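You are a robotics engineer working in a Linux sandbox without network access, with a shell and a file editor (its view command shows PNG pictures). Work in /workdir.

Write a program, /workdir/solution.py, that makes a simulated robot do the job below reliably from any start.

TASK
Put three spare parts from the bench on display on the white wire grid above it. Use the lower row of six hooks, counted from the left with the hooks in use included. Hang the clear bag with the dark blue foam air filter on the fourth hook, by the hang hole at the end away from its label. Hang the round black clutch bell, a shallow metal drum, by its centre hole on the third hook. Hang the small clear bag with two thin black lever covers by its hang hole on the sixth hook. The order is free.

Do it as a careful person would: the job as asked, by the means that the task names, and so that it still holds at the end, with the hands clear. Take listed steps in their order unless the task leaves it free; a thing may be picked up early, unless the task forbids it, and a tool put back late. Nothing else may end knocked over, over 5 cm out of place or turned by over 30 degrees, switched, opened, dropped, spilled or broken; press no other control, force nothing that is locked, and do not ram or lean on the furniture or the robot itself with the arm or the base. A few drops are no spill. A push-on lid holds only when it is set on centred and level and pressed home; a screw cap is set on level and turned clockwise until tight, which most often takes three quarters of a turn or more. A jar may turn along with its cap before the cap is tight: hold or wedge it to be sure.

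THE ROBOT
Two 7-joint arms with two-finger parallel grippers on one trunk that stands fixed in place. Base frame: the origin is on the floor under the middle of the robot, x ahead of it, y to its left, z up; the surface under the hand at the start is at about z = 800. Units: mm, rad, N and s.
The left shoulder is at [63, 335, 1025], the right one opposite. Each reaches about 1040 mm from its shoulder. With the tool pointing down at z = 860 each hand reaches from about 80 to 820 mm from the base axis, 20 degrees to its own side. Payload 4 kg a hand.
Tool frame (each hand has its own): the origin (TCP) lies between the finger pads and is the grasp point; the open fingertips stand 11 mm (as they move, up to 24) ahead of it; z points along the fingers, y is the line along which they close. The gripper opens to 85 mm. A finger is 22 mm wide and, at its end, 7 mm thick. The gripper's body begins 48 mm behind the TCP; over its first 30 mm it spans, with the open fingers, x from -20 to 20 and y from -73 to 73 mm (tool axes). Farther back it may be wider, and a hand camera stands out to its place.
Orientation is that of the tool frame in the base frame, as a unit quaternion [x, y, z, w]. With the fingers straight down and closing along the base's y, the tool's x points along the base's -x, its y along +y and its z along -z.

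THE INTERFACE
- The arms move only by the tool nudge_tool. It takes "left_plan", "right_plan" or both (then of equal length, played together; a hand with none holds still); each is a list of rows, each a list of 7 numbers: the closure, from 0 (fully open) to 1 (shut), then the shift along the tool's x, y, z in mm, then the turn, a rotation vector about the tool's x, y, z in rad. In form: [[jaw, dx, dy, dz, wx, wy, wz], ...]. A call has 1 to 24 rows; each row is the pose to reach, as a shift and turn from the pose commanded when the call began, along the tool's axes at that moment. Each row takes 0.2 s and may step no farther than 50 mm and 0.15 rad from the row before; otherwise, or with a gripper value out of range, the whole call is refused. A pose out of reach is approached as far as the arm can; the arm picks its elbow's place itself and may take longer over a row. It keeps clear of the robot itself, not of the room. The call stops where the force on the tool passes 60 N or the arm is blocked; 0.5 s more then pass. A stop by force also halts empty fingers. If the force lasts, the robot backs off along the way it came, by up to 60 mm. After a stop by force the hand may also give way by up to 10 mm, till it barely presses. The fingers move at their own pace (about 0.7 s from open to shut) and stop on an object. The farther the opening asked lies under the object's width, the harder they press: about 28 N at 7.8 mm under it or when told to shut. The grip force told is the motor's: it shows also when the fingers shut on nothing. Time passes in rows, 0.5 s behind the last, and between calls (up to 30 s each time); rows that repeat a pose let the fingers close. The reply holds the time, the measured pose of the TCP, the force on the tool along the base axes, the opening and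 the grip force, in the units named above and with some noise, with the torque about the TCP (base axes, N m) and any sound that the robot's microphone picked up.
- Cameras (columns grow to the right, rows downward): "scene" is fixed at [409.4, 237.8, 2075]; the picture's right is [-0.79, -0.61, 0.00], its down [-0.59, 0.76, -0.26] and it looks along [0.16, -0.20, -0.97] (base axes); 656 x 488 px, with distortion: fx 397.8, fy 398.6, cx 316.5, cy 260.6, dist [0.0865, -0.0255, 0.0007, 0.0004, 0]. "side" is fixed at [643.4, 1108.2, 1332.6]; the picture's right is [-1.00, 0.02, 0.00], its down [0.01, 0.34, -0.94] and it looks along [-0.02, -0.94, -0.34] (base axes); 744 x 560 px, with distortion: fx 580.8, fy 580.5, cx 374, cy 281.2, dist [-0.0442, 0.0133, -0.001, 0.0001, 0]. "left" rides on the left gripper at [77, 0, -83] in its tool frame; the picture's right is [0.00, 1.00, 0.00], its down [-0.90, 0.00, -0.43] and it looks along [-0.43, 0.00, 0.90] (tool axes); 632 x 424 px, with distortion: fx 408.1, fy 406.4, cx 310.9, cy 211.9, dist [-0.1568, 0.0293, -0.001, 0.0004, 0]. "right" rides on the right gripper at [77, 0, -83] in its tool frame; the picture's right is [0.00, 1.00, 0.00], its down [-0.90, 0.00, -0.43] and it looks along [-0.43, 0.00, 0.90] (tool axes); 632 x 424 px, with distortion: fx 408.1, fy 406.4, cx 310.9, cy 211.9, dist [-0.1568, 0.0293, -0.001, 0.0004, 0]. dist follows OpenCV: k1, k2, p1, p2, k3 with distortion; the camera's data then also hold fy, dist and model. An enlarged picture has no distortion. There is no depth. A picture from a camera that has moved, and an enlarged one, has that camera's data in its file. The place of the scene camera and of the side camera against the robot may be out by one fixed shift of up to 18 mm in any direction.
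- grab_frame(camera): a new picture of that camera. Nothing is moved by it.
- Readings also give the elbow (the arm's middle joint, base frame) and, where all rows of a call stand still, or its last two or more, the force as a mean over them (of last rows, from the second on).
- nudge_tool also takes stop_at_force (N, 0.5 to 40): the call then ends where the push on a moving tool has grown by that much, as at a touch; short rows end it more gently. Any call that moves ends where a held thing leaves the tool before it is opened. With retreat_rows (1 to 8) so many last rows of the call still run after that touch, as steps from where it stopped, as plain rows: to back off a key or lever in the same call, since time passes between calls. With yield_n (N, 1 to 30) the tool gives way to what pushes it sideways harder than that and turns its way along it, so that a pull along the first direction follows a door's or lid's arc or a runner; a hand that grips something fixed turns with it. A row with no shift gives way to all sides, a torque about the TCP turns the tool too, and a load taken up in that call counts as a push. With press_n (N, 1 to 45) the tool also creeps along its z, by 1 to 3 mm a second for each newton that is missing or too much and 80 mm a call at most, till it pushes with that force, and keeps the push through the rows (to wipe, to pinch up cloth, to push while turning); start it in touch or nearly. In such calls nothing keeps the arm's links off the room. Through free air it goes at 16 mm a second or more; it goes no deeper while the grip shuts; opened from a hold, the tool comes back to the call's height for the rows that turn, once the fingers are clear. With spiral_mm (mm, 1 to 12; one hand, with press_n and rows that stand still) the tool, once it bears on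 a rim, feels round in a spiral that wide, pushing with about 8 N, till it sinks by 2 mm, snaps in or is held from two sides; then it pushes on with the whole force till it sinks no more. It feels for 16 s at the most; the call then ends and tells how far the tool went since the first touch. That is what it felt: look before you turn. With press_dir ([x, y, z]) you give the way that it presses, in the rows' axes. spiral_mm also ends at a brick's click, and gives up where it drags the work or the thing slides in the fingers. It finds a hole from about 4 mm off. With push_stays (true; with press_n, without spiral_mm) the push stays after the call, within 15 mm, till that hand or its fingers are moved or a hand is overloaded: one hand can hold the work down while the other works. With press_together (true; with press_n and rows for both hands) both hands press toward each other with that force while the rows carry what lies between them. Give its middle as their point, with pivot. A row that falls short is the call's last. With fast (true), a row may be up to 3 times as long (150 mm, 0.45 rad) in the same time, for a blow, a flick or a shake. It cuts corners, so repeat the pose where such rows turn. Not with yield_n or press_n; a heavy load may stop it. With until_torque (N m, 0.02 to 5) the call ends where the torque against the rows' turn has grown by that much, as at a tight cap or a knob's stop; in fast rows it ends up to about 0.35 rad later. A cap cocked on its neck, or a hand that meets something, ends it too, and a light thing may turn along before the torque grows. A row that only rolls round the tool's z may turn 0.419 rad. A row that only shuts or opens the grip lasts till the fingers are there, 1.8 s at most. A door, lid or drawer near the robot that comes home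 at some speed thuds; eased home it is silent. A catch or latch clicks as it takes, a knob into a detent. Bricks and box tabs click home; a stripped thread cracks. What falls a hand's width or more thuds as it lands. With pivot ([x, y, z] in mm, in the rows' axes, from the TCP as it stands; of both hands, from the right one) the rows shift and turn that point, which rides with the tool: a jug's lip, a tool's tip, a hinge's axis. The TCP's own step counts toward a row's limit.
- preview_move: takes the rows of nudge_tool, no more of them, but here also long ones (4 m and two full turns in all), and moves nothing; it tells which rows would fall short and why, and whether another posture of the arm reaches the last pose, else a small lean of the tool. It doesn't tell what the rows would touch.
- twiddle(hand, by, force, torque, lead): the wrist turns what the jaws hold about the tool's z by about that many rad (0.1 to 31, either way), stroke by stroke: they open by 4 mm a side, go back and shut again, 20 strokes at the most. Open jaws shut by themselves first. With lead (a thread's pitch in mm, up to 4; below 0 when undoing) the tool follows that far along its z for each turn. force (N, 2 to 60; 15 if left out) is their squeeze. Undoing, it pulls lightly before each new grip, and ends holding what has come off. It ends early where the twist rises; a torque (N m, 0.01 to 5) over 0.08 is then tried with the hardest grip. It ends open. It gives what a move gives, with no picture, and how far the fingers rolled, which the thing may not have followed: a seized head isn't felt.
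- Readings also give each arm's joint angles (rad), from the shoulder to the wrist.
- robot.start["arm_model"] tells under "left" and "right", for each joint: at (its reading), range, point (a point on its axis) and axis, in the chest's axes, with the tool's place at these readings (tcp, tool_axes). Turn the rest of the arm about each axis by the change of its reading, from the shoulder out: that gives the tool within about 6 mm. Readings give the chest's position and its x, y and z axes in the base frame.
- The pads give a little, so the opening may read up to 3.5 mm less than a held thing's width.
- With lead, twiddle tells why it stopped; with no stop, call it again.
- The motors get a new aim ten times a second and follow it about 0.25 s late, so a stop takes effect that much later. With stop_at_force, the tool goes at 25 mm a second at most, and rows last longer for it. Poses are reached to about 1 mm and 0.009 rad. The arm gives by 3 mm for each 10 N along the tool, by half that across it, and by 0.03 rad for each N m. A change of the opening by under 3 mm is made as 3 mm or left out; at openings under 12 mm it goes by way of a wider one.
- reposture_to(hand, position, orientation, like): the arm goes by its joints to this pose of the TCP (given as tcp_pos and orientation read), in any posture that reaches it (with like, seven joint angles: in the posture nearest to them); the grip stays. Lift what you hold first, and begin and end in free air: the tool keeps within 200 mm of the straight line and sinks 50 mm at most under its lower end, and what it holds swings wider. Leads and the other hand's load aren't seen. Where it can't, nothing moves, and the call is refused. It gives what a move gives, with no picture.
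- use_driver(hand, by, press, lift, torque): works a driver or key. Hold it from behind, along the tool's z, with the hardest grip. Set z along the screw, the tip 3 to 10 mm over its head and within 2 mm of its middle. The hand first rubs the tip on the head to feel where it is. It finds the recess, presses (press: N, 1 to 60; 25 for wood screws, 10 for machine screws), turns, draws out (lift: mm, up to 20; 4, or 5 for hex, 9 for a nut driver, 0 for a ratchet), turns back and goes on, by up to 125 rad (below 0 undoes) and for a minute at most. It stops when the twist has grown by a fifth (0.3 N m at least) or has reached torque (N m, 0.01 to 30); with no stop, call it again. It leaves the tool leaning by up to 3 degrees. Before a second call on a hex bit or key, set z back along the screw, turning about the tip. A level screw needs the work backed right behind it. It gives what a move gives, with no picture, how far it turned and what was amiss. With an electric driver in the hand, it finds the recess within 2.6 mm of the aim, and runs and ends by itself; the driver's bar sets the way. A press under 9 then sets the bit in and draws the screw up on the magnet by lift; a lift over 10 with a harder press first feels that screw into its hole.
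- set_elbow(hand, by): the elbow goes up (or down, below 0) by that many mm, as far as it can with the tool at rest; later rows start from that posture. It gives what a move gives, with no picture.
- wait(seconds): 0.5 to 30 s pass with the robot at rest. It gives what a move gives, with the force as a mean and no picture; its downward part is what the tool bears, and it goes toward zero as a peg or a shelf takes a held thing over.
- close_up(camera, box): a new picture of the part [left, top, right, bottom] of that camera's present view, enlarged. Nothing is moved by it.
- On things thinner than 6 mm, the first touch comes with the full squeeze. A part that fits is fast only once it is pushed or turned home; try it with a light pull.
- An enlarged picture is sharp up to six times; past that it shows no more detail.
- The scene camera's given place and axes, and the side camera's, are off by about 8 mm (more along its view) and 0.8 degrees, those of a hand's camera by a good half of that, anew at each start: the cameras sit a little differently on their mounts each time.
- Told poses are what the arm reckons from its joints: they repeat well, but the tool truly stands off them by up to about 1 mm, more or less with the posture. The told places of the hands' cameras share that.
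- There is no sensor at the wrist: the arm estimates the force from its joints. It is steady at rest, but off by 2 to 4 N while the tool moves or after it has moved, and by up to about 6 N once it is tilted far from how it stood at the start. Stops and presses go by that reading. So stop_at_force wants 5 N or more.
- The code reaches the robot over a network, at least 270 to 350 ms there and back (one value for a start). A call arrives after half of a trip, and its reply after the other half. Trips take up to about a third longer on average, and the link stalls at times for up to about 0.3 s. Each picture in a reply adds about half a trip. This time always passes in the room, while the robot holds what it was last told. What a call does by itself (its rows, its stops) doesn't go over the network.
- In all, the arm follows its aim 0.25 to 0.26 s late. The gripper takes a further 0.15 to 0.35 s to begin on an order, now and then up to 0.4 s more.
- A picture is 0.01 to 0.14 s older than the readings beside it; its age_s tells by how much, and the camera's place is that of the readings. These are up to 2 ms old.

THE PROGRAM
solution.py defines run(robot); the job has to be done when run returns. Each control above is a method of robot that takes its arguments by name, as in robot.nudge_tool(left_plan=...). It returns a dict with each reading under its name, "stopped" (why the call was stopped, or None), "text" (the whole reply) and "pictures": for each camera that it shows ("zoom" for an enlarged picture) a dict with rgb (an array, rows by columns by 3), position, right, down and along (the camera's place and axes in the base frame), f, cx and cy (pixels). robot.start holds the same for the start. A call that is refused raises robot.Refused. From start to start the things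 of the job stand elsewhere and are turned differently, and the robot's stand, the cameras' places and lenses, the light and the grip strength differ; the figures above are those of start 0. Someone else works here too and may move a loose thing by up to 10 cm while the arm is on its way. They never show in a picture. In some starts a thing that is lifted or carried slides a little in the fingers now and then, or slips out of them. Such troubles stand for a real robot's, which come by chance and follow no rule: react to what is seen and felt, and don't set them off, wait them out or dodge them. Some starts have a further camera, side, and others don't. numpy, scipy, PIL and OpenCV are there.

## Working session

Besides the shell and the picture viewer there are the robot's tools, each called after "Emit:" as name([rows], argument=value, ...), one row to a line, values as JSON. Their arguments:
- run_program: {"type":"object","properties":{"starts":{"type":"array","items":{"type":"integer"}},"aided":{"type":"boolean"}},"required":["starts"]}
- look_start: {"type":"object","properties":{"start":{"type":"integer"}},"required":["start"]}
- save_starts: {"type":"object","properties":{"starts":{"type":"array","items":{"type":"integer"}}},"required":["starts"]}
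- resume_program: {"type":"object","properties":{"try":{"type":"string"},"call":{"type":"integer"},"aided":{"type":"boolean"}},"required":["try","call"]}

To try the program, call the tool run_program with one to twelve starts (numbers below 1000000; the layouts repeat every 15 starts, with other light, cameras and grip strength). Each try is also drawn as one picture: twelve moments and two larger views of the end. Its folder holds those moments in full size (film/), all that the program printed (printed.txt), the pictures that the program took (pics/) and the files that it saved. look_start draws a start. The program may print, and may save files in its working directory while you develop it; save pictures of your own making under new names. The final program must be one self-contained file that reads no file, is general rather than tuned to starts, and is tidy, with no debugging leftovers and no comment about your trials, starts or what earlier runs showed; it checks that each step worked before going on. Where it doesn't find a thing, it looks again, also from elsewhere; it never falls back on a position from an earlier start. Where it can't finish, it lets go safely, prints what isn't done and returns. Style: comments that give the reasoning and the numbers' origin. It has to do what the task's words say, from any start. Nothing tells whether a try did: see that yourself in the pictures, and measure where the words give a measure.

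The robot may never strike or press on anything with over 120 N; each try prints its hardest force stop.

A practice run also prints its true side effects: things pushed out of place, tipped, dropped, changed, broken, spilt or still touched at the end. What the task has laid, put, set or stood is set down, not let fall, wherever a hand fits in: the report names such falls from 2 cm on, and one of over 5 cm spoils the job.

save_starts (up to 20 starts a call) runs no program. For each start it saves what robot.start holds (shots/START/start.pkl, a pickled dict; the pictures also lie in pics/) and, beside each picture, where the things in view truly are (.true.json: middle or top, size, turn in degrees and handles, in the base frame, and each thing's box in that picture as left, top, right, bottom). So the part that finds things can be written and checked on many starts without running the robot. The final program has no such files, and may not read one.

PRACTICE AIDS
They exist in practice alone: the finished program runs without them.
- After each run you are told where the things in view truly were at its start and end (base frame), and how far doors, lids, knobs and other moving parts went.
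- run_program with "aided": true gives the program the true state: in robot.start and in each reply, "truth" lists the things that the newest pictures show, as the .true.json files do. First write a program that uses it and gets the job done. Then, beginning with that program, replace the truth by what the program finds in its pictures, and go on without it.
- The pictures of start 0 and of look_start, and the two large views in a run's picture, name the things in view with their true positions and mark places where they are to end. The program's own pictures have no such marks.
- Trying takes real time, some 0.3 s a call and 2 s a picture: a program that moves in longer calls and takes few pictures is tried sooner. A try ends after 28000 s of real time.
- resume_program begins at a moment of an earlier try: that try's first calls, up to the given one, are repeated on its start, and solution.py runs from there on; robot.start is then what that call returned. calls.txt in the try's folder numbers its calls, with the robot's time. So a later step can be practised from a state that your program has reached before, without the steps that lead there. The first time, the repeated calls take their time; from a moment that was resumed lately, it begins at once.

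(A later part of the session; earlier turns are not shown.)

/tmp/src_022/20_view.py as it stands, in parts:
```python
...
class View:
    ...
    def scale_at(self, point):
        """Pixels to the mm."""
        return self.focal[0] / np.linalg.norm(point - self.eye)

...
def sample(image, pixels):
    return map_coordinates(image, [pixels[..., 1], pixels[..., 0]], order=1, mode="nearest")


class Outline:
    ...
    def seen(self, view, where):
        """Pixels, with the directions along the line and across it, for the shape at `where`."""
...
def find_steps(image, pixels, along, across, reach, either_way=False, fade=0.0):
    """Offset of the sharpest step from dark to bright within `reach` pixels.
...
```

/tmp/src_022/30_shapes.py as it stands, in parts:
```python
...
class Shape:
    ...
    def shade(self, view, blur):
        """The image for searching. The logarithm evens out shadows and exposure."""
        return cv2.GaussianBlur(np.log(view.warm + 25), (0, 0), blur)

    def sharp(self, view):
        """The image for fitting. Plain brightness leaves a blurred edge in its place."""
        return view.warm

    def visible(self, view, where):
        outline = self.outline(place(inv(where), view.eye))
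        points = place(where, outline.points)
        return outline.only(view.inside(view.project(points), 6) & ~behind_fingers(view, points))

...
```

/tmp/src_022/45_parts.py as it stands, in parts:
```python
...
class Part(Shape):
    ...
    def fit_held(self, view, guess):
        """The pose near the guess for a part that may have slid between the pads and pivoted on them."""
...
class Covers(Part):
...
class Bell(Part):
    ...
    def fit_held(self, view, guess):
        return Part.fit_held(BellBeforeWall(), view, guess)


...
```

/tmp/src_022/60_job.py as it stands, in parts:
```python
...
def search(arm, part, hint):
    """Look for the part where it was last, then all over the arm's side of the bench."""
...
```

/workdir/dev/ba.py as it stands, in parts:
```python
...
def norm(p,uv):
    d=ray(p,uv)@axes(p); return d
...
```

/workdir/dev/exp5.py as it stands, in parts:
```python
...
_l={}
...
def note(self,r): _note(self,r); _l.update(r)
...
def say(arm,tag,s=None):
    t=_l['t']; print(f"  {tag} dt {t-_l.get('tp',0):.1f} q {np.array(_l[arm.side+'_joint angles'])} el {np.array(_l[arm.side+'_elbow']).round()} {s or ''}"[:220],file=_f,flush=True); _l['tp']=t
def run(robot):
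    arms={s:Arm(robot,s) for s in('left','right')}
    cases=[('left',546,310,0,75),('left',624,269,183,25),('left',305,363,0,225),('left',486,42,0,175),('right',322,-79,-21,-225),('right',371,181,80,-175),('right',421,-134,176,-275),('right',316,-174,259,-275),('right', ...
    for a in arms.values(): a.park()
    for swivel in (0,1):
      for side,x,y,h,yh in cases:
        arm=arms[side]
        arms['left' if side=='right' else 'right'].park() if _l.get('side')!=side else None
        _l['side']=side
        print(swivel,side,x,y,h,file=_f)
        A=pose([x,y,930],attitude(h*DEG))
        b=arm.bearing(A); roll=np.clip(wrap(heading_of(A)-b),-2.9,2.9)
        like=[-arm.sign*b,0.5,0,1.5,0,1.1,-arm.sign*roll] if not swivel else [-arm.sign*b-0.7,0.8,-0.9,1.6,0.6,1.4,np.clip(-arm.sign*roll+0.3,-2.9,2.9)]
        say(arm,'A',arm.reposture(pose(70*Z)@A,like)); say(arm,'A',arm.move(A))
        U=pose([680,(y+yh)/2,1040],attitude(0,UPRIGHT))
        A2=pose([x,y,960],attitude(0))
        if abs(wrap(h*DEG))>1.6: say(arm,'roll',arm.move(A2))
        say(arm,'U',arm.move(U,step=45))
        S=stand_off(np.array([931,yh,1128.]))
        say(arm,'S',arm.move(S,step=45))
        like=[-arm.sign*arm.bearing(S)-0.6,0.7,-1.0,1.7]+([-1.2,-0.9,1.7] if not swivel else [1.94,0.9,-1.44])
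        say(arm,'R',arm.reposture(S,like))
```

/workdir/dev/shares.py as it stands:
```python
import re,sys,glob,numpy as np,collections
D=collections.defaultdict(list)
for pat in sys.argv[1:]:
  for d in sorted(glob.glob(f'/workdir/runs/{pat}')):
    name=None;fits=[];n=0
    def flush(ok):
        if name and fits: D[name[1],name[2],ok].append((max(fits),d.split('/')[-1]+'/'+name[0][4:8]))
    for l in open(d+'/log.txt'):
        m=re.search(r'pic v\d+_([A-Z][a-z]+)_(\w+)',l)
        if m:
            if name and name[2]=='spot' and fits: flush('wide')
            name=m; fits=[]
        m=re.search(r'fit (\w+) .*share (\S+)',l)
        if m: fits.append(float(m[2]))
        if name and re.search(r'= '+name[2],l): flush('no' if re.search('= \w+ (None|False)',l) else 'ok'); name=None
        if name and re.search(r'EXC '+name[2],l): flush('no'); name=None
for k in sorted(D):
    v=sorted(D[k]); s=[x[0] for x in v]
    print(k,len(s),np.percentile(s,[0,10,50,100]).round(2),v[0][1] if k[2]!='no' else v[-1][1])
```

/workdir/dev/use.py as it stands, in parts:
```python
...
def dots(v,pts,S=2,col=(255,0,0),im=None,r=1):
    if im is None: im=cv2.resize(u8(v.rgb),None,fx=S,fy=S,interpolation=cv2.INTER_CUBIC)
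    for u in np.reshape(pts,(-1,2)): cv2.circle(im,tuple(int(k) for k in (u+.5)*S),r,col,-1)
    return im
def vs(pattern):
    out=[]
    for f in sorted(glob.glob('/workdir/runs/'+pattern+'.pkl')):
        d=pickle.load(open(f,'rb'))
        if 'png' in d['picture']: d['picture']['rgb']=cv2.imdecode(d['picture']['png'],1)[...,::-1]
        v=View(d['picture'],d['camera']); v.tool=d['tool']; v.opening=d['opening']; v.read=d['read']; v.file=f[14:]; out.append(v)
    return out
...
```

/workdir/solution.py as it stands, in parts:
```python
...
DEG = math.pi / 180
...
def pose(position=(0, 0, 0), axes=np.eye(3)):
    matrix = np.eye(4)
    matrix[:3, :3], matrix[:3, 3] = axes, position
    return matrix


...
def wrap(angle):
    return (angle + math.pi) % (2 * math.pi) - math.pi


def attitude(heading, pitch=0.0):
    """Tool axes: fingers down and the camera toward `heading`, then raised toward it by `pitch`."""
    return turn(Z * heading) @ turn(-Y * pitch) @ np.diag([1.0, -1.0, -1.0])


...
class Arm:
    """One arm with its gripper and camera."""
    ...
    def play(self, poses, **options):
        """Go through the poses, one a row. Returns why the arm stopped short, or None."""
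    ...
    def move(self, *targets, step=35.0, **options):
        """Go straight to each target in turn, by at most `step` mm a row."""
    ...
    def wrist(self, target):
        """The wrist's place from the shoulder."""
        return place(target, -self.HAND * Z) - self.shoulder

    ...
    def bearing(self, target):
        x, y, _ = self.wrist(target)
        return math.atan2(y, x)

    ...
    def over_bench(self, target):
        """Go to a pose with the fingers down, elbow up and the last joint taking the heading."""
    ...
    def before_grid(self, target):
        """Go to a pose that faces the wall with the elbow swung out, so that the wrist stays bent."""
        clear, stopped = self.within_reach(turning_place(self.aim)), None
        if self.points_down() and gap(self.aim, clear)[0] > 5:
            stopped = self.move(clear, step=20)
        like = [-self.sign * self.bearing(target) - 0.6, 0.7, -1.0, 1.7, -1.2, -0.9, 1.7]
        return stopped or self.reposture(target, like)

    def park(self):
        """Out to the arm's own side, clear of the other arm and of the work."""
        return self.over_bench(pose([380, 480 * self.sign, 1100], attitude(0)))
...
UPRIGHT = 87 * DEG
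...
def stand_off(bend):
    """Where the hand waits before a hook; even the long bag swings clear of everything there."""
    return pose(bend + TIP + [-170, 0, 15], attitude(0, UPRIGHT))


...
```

```bash
cd /workdir; python3 - <<'E'
s=open('dev/exp5.py').read()
s=s[:s.index('def run(robot)')]+'''
def run(robot):
    arms={s:Arm(robot,s) for s in('left','right')}
    cases=[('left',546,310,0,75),('left',653,360,0,125),('left',596,269,183,25),('left',305,363,0,225),('left',486,42,0,175),('right',322,-79,-21,-225),('right',371,181,80,-175),('right',421,-134,176,-275),('right',316,-174,259,-275),('right',297,-284,77,-275)]
    for a in arms.values(): a.park()
    for elbow in (0,1):
      for side,x,y,h,yh in cases:
        arm=arms[side]
        arms['left' if side=='right' else 'right'].park() if _l.get('side')!=side else None
        _l['side']=side
        print(elbow,side,x,y,h,file=_f)
        A=pose([x,y,930],attitude(h*DEG))
        arm.over_bench(pose(60*Z)@A); say(arm,'A',arm.move(A))
        b=arm.bearing(A)
        roll=wrap(b-h*DEG); n=math.ceil(abs(roll)/0.4)
        if abs(roll)>0.01:
            for part in np.array_split(np.arange(1,n+1)/n,2 if abs(roll)>2.5 else 1):
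                arm.play([pose([x,y,930],attitude(h*DEG+roll*k)) for k in part])
            say(arm,'roll')
        if elbow:
            r=robot.set_elbow(hand=side,by=200); arm.note(r); say(arm,'elbow',r['stopped'])
        r0=np.linalg.norm(arm.wrist(A)[:2]); out=np.array([math.cos(b),math.sin(b),0]); way=[]
        for k in np.arange(1,13)/12:
            pitch=UPRIGHT*k
            rad=max(r0+(500-r0)*k*(r0>500),270+310*math.sin(pitch)) if r0>270 else r0+(270-r0)*k+310*math.sin(pitch)
            way.append(pose(arm.shoulder*[1,1,0]+rad*out+Z*(930+190*k),attitude(b,pitch)))
        say(arm,'U',arm.move(*way,step=49) if 0 else arm.play(way))
        say(arm,'R',arm.before_grid(stand_off(np.array([931,yh,1128.]))))
'''
open('dev/exp5.py','w').write(s)
E
cat src/*.py dev/exp5.py > solution.py
```

```text
(no output)
```

Emit:
run_program(starts=[0])

```text
start 0: the program ran to its end; ended at 455 s after 122 calls; force stops 0; side effects: none; picture: runs/024_start0/film.png
truly, at the start (base frame, mm): air filter pack middle [546.0, 310.0, 808.0], turned -90.0 degrees; fourth lower bench hook top [980.0, 75.0, 1130.0], turned -90.0 degrees; clutch bell middle [331.0, 458.0, 812.0], turned 50.0 degrees; third lower bench hook top [980.0, 225.0, 1130.0], turned -90.0 degrees; lever cover pack middle [322.0, -79.0, 808.0], turned -111.0 degrees; sixth lower bench hook top [980.0, -225.0, 1130.0], turned -90.0 degrees
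truly, at the end (base frame, mm): air filter pack middle [546.0, 310.0, 808.0], turned -90.0 degrees; fourth lower bench hook top [980.0, 75.0, 1130.0], turned -90.0 degrees; clutch bell middle [331.0, 458.0, 812.0], turned 50.0 degrees; third lower bench hook top [980.0, 225.0, 1130.0], turned -90.0 degrees; lever cover pack middle [322.0, -79.0, 808.0], turned -111.0 degrees; sixth lower bench hook top [980.0, -225.0, 1130.0], turned -90.0 degrees; degreaser spray bottle trigger middle [991.0, -305.0, 980.0], turned to -0.0 degrees (shut 0.0, open 20.0); hand grip pack middle [990.0, -225.0, 1337.0], turned -90.0 degrees; 790 drive belt pack middle [975.0, -75.0, 1048.0], turned -90.0 degrees; degreaser spray bottle middle [960.0, -305.0, 912.0], turned 180.0 degrees; front brake pad pack middle [557.0, 456.0, 805.0], turned -87.0 degrees; tester power switch middle [858.0, -442.0, 857.0], turned to -12.0 degrees (shut -12.0, open 12.0); bearing pack middle [549.0, 609.0, 806.0], turned -93.0 degrees; cloth hook middle [838.0, -275.0, 802.0], turned -139.0 degrees; indicator bulb middle [650.0, -476.0, 832.0], turned 180.0 degrees; microfibre cloth middle [690.0, -111.0, 805.0], its own corners [[679.0, -66.0, 808.0], [535.0, -234.0, 811.0], [822.0, -256.0, 804.0], [830.0, 30.0, 804.0]], 91% lying open
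truly, parts that move: plugs drawer slides from 0 (shut) to 330 (open) mm: 0 at the start, 0 to 0 on the way, 0 at the end; brakes drawer slides from 0 (shut) to 330 (open) mm: 0 at the start, 0 to 0 on the way, 0 at the end; sundries drawer slides from 0 (shut) to 330 (open) mm: 0 at the start, 0 to 0 on the way, 0 at the end; degreaser spray bottle trigger turns from 0 (shut) to 20 (open) degrees: -0 at the start, -0 to -0 on the way, -0 at the end; tester power switch turns from -12 (shut) to 12 (open) degrees: -12 at the start, -12 to -12 on the way, -12 at the end
```

```bash
cd /workdir; cat runs/024_start0/log.txt | sed -E 's/ el \[.*\] / /' | cut -c1-150
```

```text
0 left 546 310 0
  A dt 19.8 q [ 0.03  0.52 -0.    1.54  0.    1.07 -0.04] 
  roll dt 1.0 q [ 0.02  0.52 -0.02  1.54  0.01  1.07  0.01] 
  U dt 3.3 q [-0.23  0.36 -0.32  2.35 -0.03 -1.08  0.12] 
  R dt 3.6 q [ 0.01  0.79 -0.96  1.71 -0.7  -1.25  1.03] 
0 left 653 360 0
  A dt 11.5 q [ 0.1   0.78  0.34  1.1  -0.24  1.3   0.21] 
  roll dt 1.0 q [ 0.11  0.77  0.34  1.1  -0.25  1.3   0.17] 
  U dt 4.0 q [-0.52  0.4  -0.56  2.35 -0.07 -1.07  0.24] 
  R dt 3.6 q [-0.2   0.87 -1.17  1.8  -0.59 -1.31  1.11] 
0 left 596 269 183
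  A dt 9.7 q [-0.03  0.65 -0.25  1.33  0.16  1.18  2.85] 
  roll dt 4.2 q [ 0.74  1.    1.44  1.37 -0.99  1.57  0.71] 
  U dt 3.3 q [ 1.08  1.04  1.72  2.4  -2.66  1.4   1.87] 
  R dt 10.8 q [ 0.03  1.02 -1.26  1.61 -0.58 -1.46  1.29] 
0 left 305 363 0
  A dt 9.6 q [-0.59  0.04 -0.46  2.25  0.02  0.86  0.12] 
  roll dt 1.0 q [-0.58  0.04 -0.45  2.25  0.02  0.86  0.  ] 
  U dt 3.6 q [-0.1   0.34  0.05  2.36  0.04 -1.07 -0.04] 
  R dt 4.3 q [-0.49  0.87 -1.27  1.93 -0.49 -1.19  1.1 ] 
0 left 486 42 0
  A dt 9.3 q [ 0.58  0.58 -0.01  1.44  0.01  1.12 -0.59] 
  roll dt 1.3 q [ 0.3   0.64 -0.5   1.43  0.32  1.16 -0.24] 
  U dt 4.0 q [ 0.81  0.34  0.29  2.38  0.09 -1.09 -0.13] 
  R dt 4.8 q [-0.34  0.84 -1.2   1.87 -0.56 -1.24  1.09] 
0 right 322 -79 -21
  A dt 15.5 q [ 0.52  0.29 -0.3   1.94  0.1   0.93 -1.23] 
  roll dt 1.7 q [-0.07  0.55 -1.19  1.93  0.58  1.07 -0.59] 
  U dt 5.2 q [ 0.69  0.33 -0.07  2.37  0.02 -1.08  0.01] 
  R dt 4.1 q [-0.49  0.86 -1.26  1.93 -0.49 -1.18  1.1 ] 
0 right 371 181 80
  A dt 9.9 q [ 1.14  0.78  0.27  1.07 -0.2   1.31  0.5 ] 
  roll dt 1.1 q [ 1.27  0.81  0.56  1.08 -0.41  1.35  0.26] 
  U dt 4.5 q [ 0.46  0.43 -0.7   2.36 -0.1  -1.09  0.3 ] 
  R dt 3.2 q [-0.34  0.85 -1.2   1.87 -0.55 -1.24  1.09] 
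0 right 421 -134 176
  A dt 9.1 q [ 0.34  0.38 -0.21  1.8   0.09  0.97  2.48] 
  roll dt 3.7 q [ 1.35  0.69  1.38  1.84 -0.73  1.24  0.76] 
  U dt 4.7 q [ 1.43  0.71  1.4   2.4  -2.76  1.24  2.28] 
  R dt 10.3 q [-0.53  0.68 -1.01  1.96 -0.4  -0.99  0.81] 
0 right 316 -174 259
  A dt 11.4 q [ 0.18  0.17 -0.41  2.12  0.08  0.88 -2.4 ] 
  roll dt 2.7 q [-0.5   0.61 -1.53  2.1   0.69  1.12 -0.79] 
  U dt 4.4 q [-0.34  0.79 -1.33  2.35  2.85  1.22 -2.27] 
  R dt 10.7 q [-0.54  0.69 -1.03  1.96 -0.41 -0.99  0.83] 
0 right 297 -284 77
  A dt 8.2 q [-0.21  0.02 -0.4   2.27  0.01  0.86  1.15] 
  roll dt 2.0 q [-0.18  0.02 -0.37  2.27  0.01  0.86  0.02] 
  U dt 3.3 q [ 0.07  0.34 -0.14  2.36  0.01 -1.07  0.05] 
  R dt 3.2 q [-0.54  0.69 -1.03  1.96 -0.4  -0.99  0.82] 
1 left 546 310 0
  A dt 12.2 q [ 0.03  0.53 -0.    1.54 -0.    1.08 -0.04] 
  roll dt 1.0 q [ 0.02  0.52 -0.02  1.54  0.01  1.07  0.01] 
  elbow dt 1.1 q [ 0.03  0.52 -0.02  1.54  0.01  1.07  0.01] 
  U dt 3.4 q [-0.21  0.36 -0.3   2.36 -0.03 -1.08  0.11] 
  R dt 3.6 q [ 0.01  0.79 -0.96  1.72 -0.69 -1.26  1.03] 
1 left 653 360 0
  A dt 11.7 q [ 0.1   0.78  0.33  1.1  -0.24  1.3   0.21] 
  roll dt 1.0 q [ 0.11  0.78  0.34  1.1  -0.25  1.3   0.17] 
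  elbow dt 1.1 q [ 0.11  0.78  0.34  1.1  -0.25  1.3   0.17] 
  U dt 3.9 q [-0.5   0.4  -0.55  2.35 -0.07 -1.09  0.24] 
  R dt 3.7 q [-0.2   0.87 -1.18  1.8  -0.6  -1.3   1.12] 
1 left 596 269 183
  A dt 9.8 q [-0.03  0.65 -0.26  1.33  0.17  1.17  2.85] 
  roll dt 4.1 q [ 0.74  1.    1.44  1.37 -0.99  1.57  0.71] 
  elbow dt 3.2 q [ 0.28  0.64  0.3   1.35 -0.19  1.18  0.16] 
  U dt 3.8 q [-0.36  0.4  -0.58  2.35 -0.08 -1.08  0.25] 
  R dt 4.2 q [ 0.04  1.02 -1.26  1.61 -0.58 -1.46  1.29] 
1 left 305 363 0
  A dt 9.5 q [-0.63  0.04 -0.51  2.25  0.03  0.86  0.1 ] 
  roll dt 1.0 q [-0.63  0.04 -0.5   2.25  0.03  0.85 -0.01] 
  elbow dt 1.1 q [-0.63  0.04 -0.5   2.25  0.03  0.85 -0.01] 
  U dt 3.9 q [-0.09  0.34  0.05  2.36  0.02 -1.08 -0.02] 
  R dt 4.2 q [-0.5   0.87 -1.27  1.93 -0.5  -1.19  1.1 ] 
1 left 486 42 0
  A dt 9.3 q [ 0.57  0.58 -0.03  1.44  0.01  1.12 -0.6 ] 
  roll dt 1.3 q [ 0.3   0.64 -0.5   1.42  0.32  1.16 -0.24] 
  elbow dt 1.4 q [ 0.37  0.62 -0.38  1.43  0.24  1.14 -0.18] 
  U dt 3.6 q [ 0.68  0.33  0.13  2.38  0.04 -1.08 -0.06] 
  R dt 4.3 q [-0.34  0.85 -1.2   1.87 -0.56 -1.24  1.09] 
1 right 322 -79 -21
  A dt 15.6 q [ 0.53  0.29 -0.29  1.94  0.1   0.93 -1.24] 
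  roll dt 1.8 q [-0.06  0.55 -1.19  1.93  0.58  1.07 -0.59] 
  elbow dt 2.1 q [ 0.28  0.34 -0.62  1.93  0.24  0.95 -0.23] 
  U dt 4.1 q [ 0.94  0.33  0.23  2.38  0.07 -1.09 -0.1 ] 
  R dt 4.8 q [-0.49  0.86 -1.26  1.93 -0.49 -1.18  1.09] 
1 right 371 181 80
  A dt 10.0 q [ 1.14  0.78  0.25  1.07 -0.18  1.31  0.49] 
  roll dt 1.0 q [ 1.27  0.81  0.55  1.08 -0.41  1.35  0.26] 
  elbow dt 1.4 q [ 1.22  0.8   0.45  1.08 -0.33  1.33  0.22] 
  U dt 4.2 q [ 0.55  0.4  -0.59  2.37 -0.08 -1.09  0.25] 
  R dt 3.4 q [-0.34  0.85 -1.2   1.87 -0.55 -1.24  1.09] 
1 right 421 -134 176
  A dt 9.0 q [ 0.35  0.38 -0.2   1.8   0.09  0.97  2.48] 
  roll dt 3.7 q [ 1.34  0.7   1.38  1.83 -0.72  1.25  0.76] 
  elbow dt 2.5 q [ 0.95  0.41  0.63  1.82 -0.28  1.    0.3 ] 
  U dt 4.8 q [ 0.21  0.36 -0.34  2.36 -0.04 -1.09  0.13] 
  R dt 3.2 q [-0.54  0.69 -1.02  1.96 -0.4  -0.99  0.82] 
1 right 316 -174 259
  A dt 11.3 q [ 0.2   0.16 -0.38  2.12  0.07  0.88 -2.39] 
  roll dt 2.5 q [-0.5   0.61 -1.52  2.1   0.69  1.11 -0.79] 
  elbow dt 2.8 q [-0.05  0.2  -0.68  2.11  0.16  0.88 -0.16] 
  U dt 4.2 q [ 0.76  0.33  0.28  2.38  0.08 -1.08 -0.13] 
  R dt 4.3 q [-0.55  0.69 -1.03  1.96 -0.39 -0.99  0.82] 
1 right 297 -284 77
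  A dt 8.2 q [-0.23  0.02 -0.43  2.26  0.01  0.86  1.14] 
  roll dt 2.0 q [-0.2   0.02 -0.39  2.27  0.01  0.86  0.02] 
  elbow dt 1.1 q [-0.2   0.02 -0.39  2.27  0.01  0.86  0.03] 
  U dt 3.3 q [ 0.07  0.35 -0.15  2.36 -0.01 -1.08  0.05] 
  R dt 3.3 q [-0.54  0.69 -1.02  1.96 -0.39 -0.99  0.82] 
```

```bash
cd /workdir; grep -n "left the tool" runs/022_start3/log.txt | cut -c1-60; awk '/left the tool/{f=1} f' runs/022_start3/log.txt | grep -E "= (spot \[|still_there|see_in_hand)|EXC|fit Cov" | awk '/fit Cov/{s=$0; sub(/.*share/,"",s); sub(/moved.*/,"",s); next} {print substr($0,1,110), s}' | head -24; python3 - <<'E'
import re,glob,numpy as np
from scipy.spatial.transform import Rotation
res={}
for f in glob.glob('/workdir/runs/0[12][245]_*/log.txt'):
    if '022_start3/' in f: continue
    part=None
    for l in open(f):
        m=re.search(r'pic v\d+_(\w+?)_',l)
        if m: part=m[1]
        m=re.search(r'= (hover_over|still_there|search) \[(.*?)\]\[(.*?)\]',l)
        if m:
            R=Rotation.from_rotvec(np.array(m[3].split(),float),degrees=True).as_matrix()
            res.setdefault((part,m[1]),[]).append([float(m[2].split()[2]),np.degrees(np.arccos(R[2,2]))])
for k,v in sorted(res.items()):
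    v=np.array(v); print(k,len(v),'z',np.percentile(v[:,0],[0,5,50,95,100]).round(1),'tilt',np.percentile(v[:,1],[50,95,100]).round(1))
E
```

```text
383:  . r t 432.4 [ 750.4 -274.1 1153.2] e [-245.   376.5 -1
  EXC hang Trouble('it did not get to the grid') 
  = spot [495.5  82.4 818. ][  0.7 -11.3   3.5]  cpu 0.9  0.48 
  = spot [496.2  82.6 824.2][  0.8 -15.6   3.7]  cpu 0.6  0.68 
  = still_there [496.3  82.9 823.6][  0.8 -15.7   3.7]  cpu 0.1  0.82 
  = still_there [493.1  82.9 822.1][  0.1 -17.2   3.5]  cpu 0.1  0.90 
  = see_in_hand [-3.7 -0.1 28.4] hole [54.3  0.  10.8] turn [ -0.3 -16.9  -0.1]   0.96 
  EXC pick Trouble('it slid toward the fingertips')  0.96 
  = spot [495.6  81.7 818.3][ 0.9 -5.9  3.9]  cpu 0.8  0.50 
  = spot [496.4  81.9 824.3][  1.2 -13.5   3.8]  cpu 0.5  0.60 
  = still_there [496.4  82.2 823.8][  0.9 -14.8   3.7]  cpu 0.1  0.86 
  = still_there [496.5  82.9 823.8][ -0.9 -15.4   3.5]  cpu 0.1  0.83 
  = see_in_hand [-4.6 -0.  28.6] hole [53.5 -0.2 11.4] turn [ -0.2 -16.6   0.1]   0.96 
  EXC pick Trouble('it slid toward the fingertips')  0.96 
  = spot [497.   81.1 825.5][ 0.6 -5.3  3.9]  cpu 0.9  0.55 
  = spot [497.1  81.4 825.3][  1.1 -11.3   3.9]  cpu 0.6  0.64 
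  = still_there [496.3  81.8 824.3][  0.3 -13.9   3.7]  cpu 0.1  0.83 
  = still_there [495.2  82.1 823.5][ -1.1 -15.1   3.6]  cpu 0.1  0.80 
  = see_in_hand [-5.5 -0.  29. ] hole [52.6 -0.2 11.6] turn [ -0.3 -16.6   0.1]   0.96 
  EXC pick Trouble('it slid toward the fingertips')  0.96 
  = spot [497.6  81.3 826.6][ 0.5 -4.4  4.2]  cpu 0.8  0.54 
  = spot [497.4  81.7 824.6][  1.  -10.7   4.2]  cpu 0.6  0.64 
  = still_there [496.8  81.9 824. ][  0.3 -14.    4. ]  cpu 0.1  0.83 
  = still_there [495.9  82.1 823.3][ -0.7 -14.8   3.8]  cpu 0.1  0.81 
  = see_in_hand [-6.1 -0.1 29.1] hole [52.  0. 12.] turn [ -0.3 -16.3  -0.1]   0.96 
('Bell', 'hover_over') 76 z [812.3 812.9 813.6 817.6 818.2] tilt [0.4 1.4 1.5]
('Bell', 'search') 76 z [805.1 812.7 814.6 822.5 822.7] tilt [0.4 2.5 2.7]
('Bell', 'still_there') 120 z [811.3 811.9 812.4 814.3 815. ] tilt [0.3 1.1 1.7]
('Covers', 'hover_over') 66 z [807.7 807.9 808.8 813.6 814. ] tilt [0.9 1.3 1.5]
('Covers', 'search') 66 z [806.9 807.8 810.2 813.9 814.9] tilt [0.5 2.2 6.3]
('Covers', 'still_there') 74 z [807.3 807.4 807.8 808.4 808.5] tilt [0.3 0.6 0.8]
('Filter', 'hover_over') 53 z [807.3 807.4 808.  809.2 811.9] tilt [0.3 1.  8.5]
('Filter', 'search') 53 z [807.1 807.8 808.5 810.3 811.4] tilt [0.5 2.  5.1]
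('Filter', 'still_there') 90 z [807.5 807.8 808.4 809.4 809.8] tilt [0.2 0.4 1.5]
```

```bash
cd /workdir; grep -B7 "EXC see_in_hand.*clearly" runs/022_start3/log.txt runs/015_start109/log.txt | cut -c1-170 | grep -v "^--" | sed 's/runs.//;s/log.txt//' ; python3 dev/shares.py '022_*' | tail -12
```

```text
022_start3/-  . r t 395.9 [383.8  55.  905.7] e [-0.3  0.   0.7] F [1.1, 0.3, 1.0] w 40.0 q 0.85 0.58 -0.03 1.52 0.02 1.03 -0.73  
022_start3/-   pic v071_Covers_see_in_hand
022_start3/-   fit Covers [382.8  55.1 882.7][0.8 1.2 9. ] share 0.72 moved [0.2 0.  0.9][ 0.7  1.2 -0.1]
022_start3/-   fit Covers [382.8  55.1 882.7][0.8 1.2 9. ] share 0.72 moved [0.2 0.  0.9][ 0.7  1.2 -0.1]
022_start3/-   pic v072_Covers_see_in_hand
022_start3/-   fit Covers [382.8  55.  882.8][0.8 1.5 8.9] share 0.72 moved [0.2 0.  1.1][ 0.7  1.4 -0.1]
022_start3/-   fit Covers [382.8  55.  882.8][0.8 1.5 8.9] share 0.72 moved [0.2 0.  1.1][ 0.7  1.4 -0.1]
022_start3/:   EXC see_in_hand Trouble('it was not seen clearly in the hand')
015_start109/-   . l t 140.2 [ 904.    74.8 1061.5] e [ 0.2  0.3 -0. ] F [-2.2, -0.9, -2.3] w 80.1 q 0.10 1.04 -0.76 1.22 2.42 0.88 -1.99  
015_start109/-    pic v025_Filter_see_in_hand
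015_start109/-    fit Filter [ 913.1   75.2 1031.4][  0.  -80.1  -0.2] share 0.66 moved [ 0. -0. -0.][0. 0. 0.]
015_start109/-    fit Filter [ 913.1   75.2 1031.4][  0.  -80.1  -0.2] share 0.66 moved [ 0.2 -0.  -0. ][0. 0. 0.]
015_start109/-    pic v026_Filter_see_in_hand
015_start109/-    fit Filter [ 913.1   75.2 1031.6][  0.  -80.1  -0.2] share 0.63 moved [ 0. -0. -0.][ 0. -0.  0.]
015_start109/-    fit Filter [ 913.1   75.2 1031.6][  0.  -80.1  -0.2] share 0.63 moved [ 0.1 -0.  -0. ][ 0. -0.  0.]
015_start109/:    EXC see_in_hand Trouble('it was not seen clearly in the hand')
('Covers', 'spot', 'no') 26 [0.35 0.38 0.46 0.91] 022_start120/v061
('Covers', 'spot', 'ok') 140 [0.61 0.68 0.91 0.99] 022_start3/v226
('Covers', 'spot', 'wide') 142 [0.4  0.72 0.91 1.  ] 022_start112/v078
('Covers', 'still_there', 'no') 10 [0.65 0.67 0.69 0.73] 022_start3/v224
('Covers', 'still_there', 'ok') 65 [0.74 0.79 0.84 0.97] 022_start3/v199
('Filter', 'hangs', 'ok') 12 [1. 1. 1. 1.] 022_start105/v027
('Filter', 'measure_hook', 'ok') 12 [0.86 0.89 0.94 0.97] 022_start124/v016
('Filter', 'see_in_hand', 'ok') 53 [0.85 0.9  0.94 0.99] 022_start123/v030
('Filter', 'spot', 'ok') 40 [0.86 0.89 0.93 0.97] 022_start123/v020
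('Filter', 'spot', 'wide') 40 [0.82 0.92 0.96 0.99] 022_start123/v019
('Filter', 'still_there', 'no') 3 [0.11 0.13 0.21 0.28] 022_start123/v021
('Filter', 'still_there', 'ok') 34 [0.84 0.88 0.92 0.97] 022_start119/v021/workdir/dev/shares.py:15: SyntaxWarning: invalid escape sequence '\w'
  if name and re.search(r'= '+name[2],l): flush('no' if re.search('= \w+ (None|False)',l) else 'ok'); name=None
```

```bash
cd /workdir; cat > /tmp/v1.py <<'E'
exec(open('/workdir/dev/use.py').read())
v=vs('022_start3/v071*')[0]; p=Covers()
held=pose([-0.3,0,23.5],attitude(0))
w,s=p.fit_held(v,v.tool@held); print(s)
o=p.visible(v,w); px,al,ac=o.seen(v,w)
near=max(1.2,p.tolerance*v.scale_at(w[:3,3]))
steps=find_steps(p.sharp(v),px,al,ac,round(3*near),False,0.6)
sh=p.shade(v,0.6*near); aside=2*near*ac
a=np.abs(steps)<near; b=sample(sh,px+aside)-sample(sh,px-aside)>0.1
im=dots(v,px[a&b],2,(0,255,0),r=2); dots(v,px[~a],2,(255,0,0),im,2); dots(v,px[a&~b],2,(255,0,255),im,2)
cv2.imwrite('/tmp/a.png',im[...,::-1])
E
python3 /tmp/v1.py
```

```text
0.7182875264270613
```

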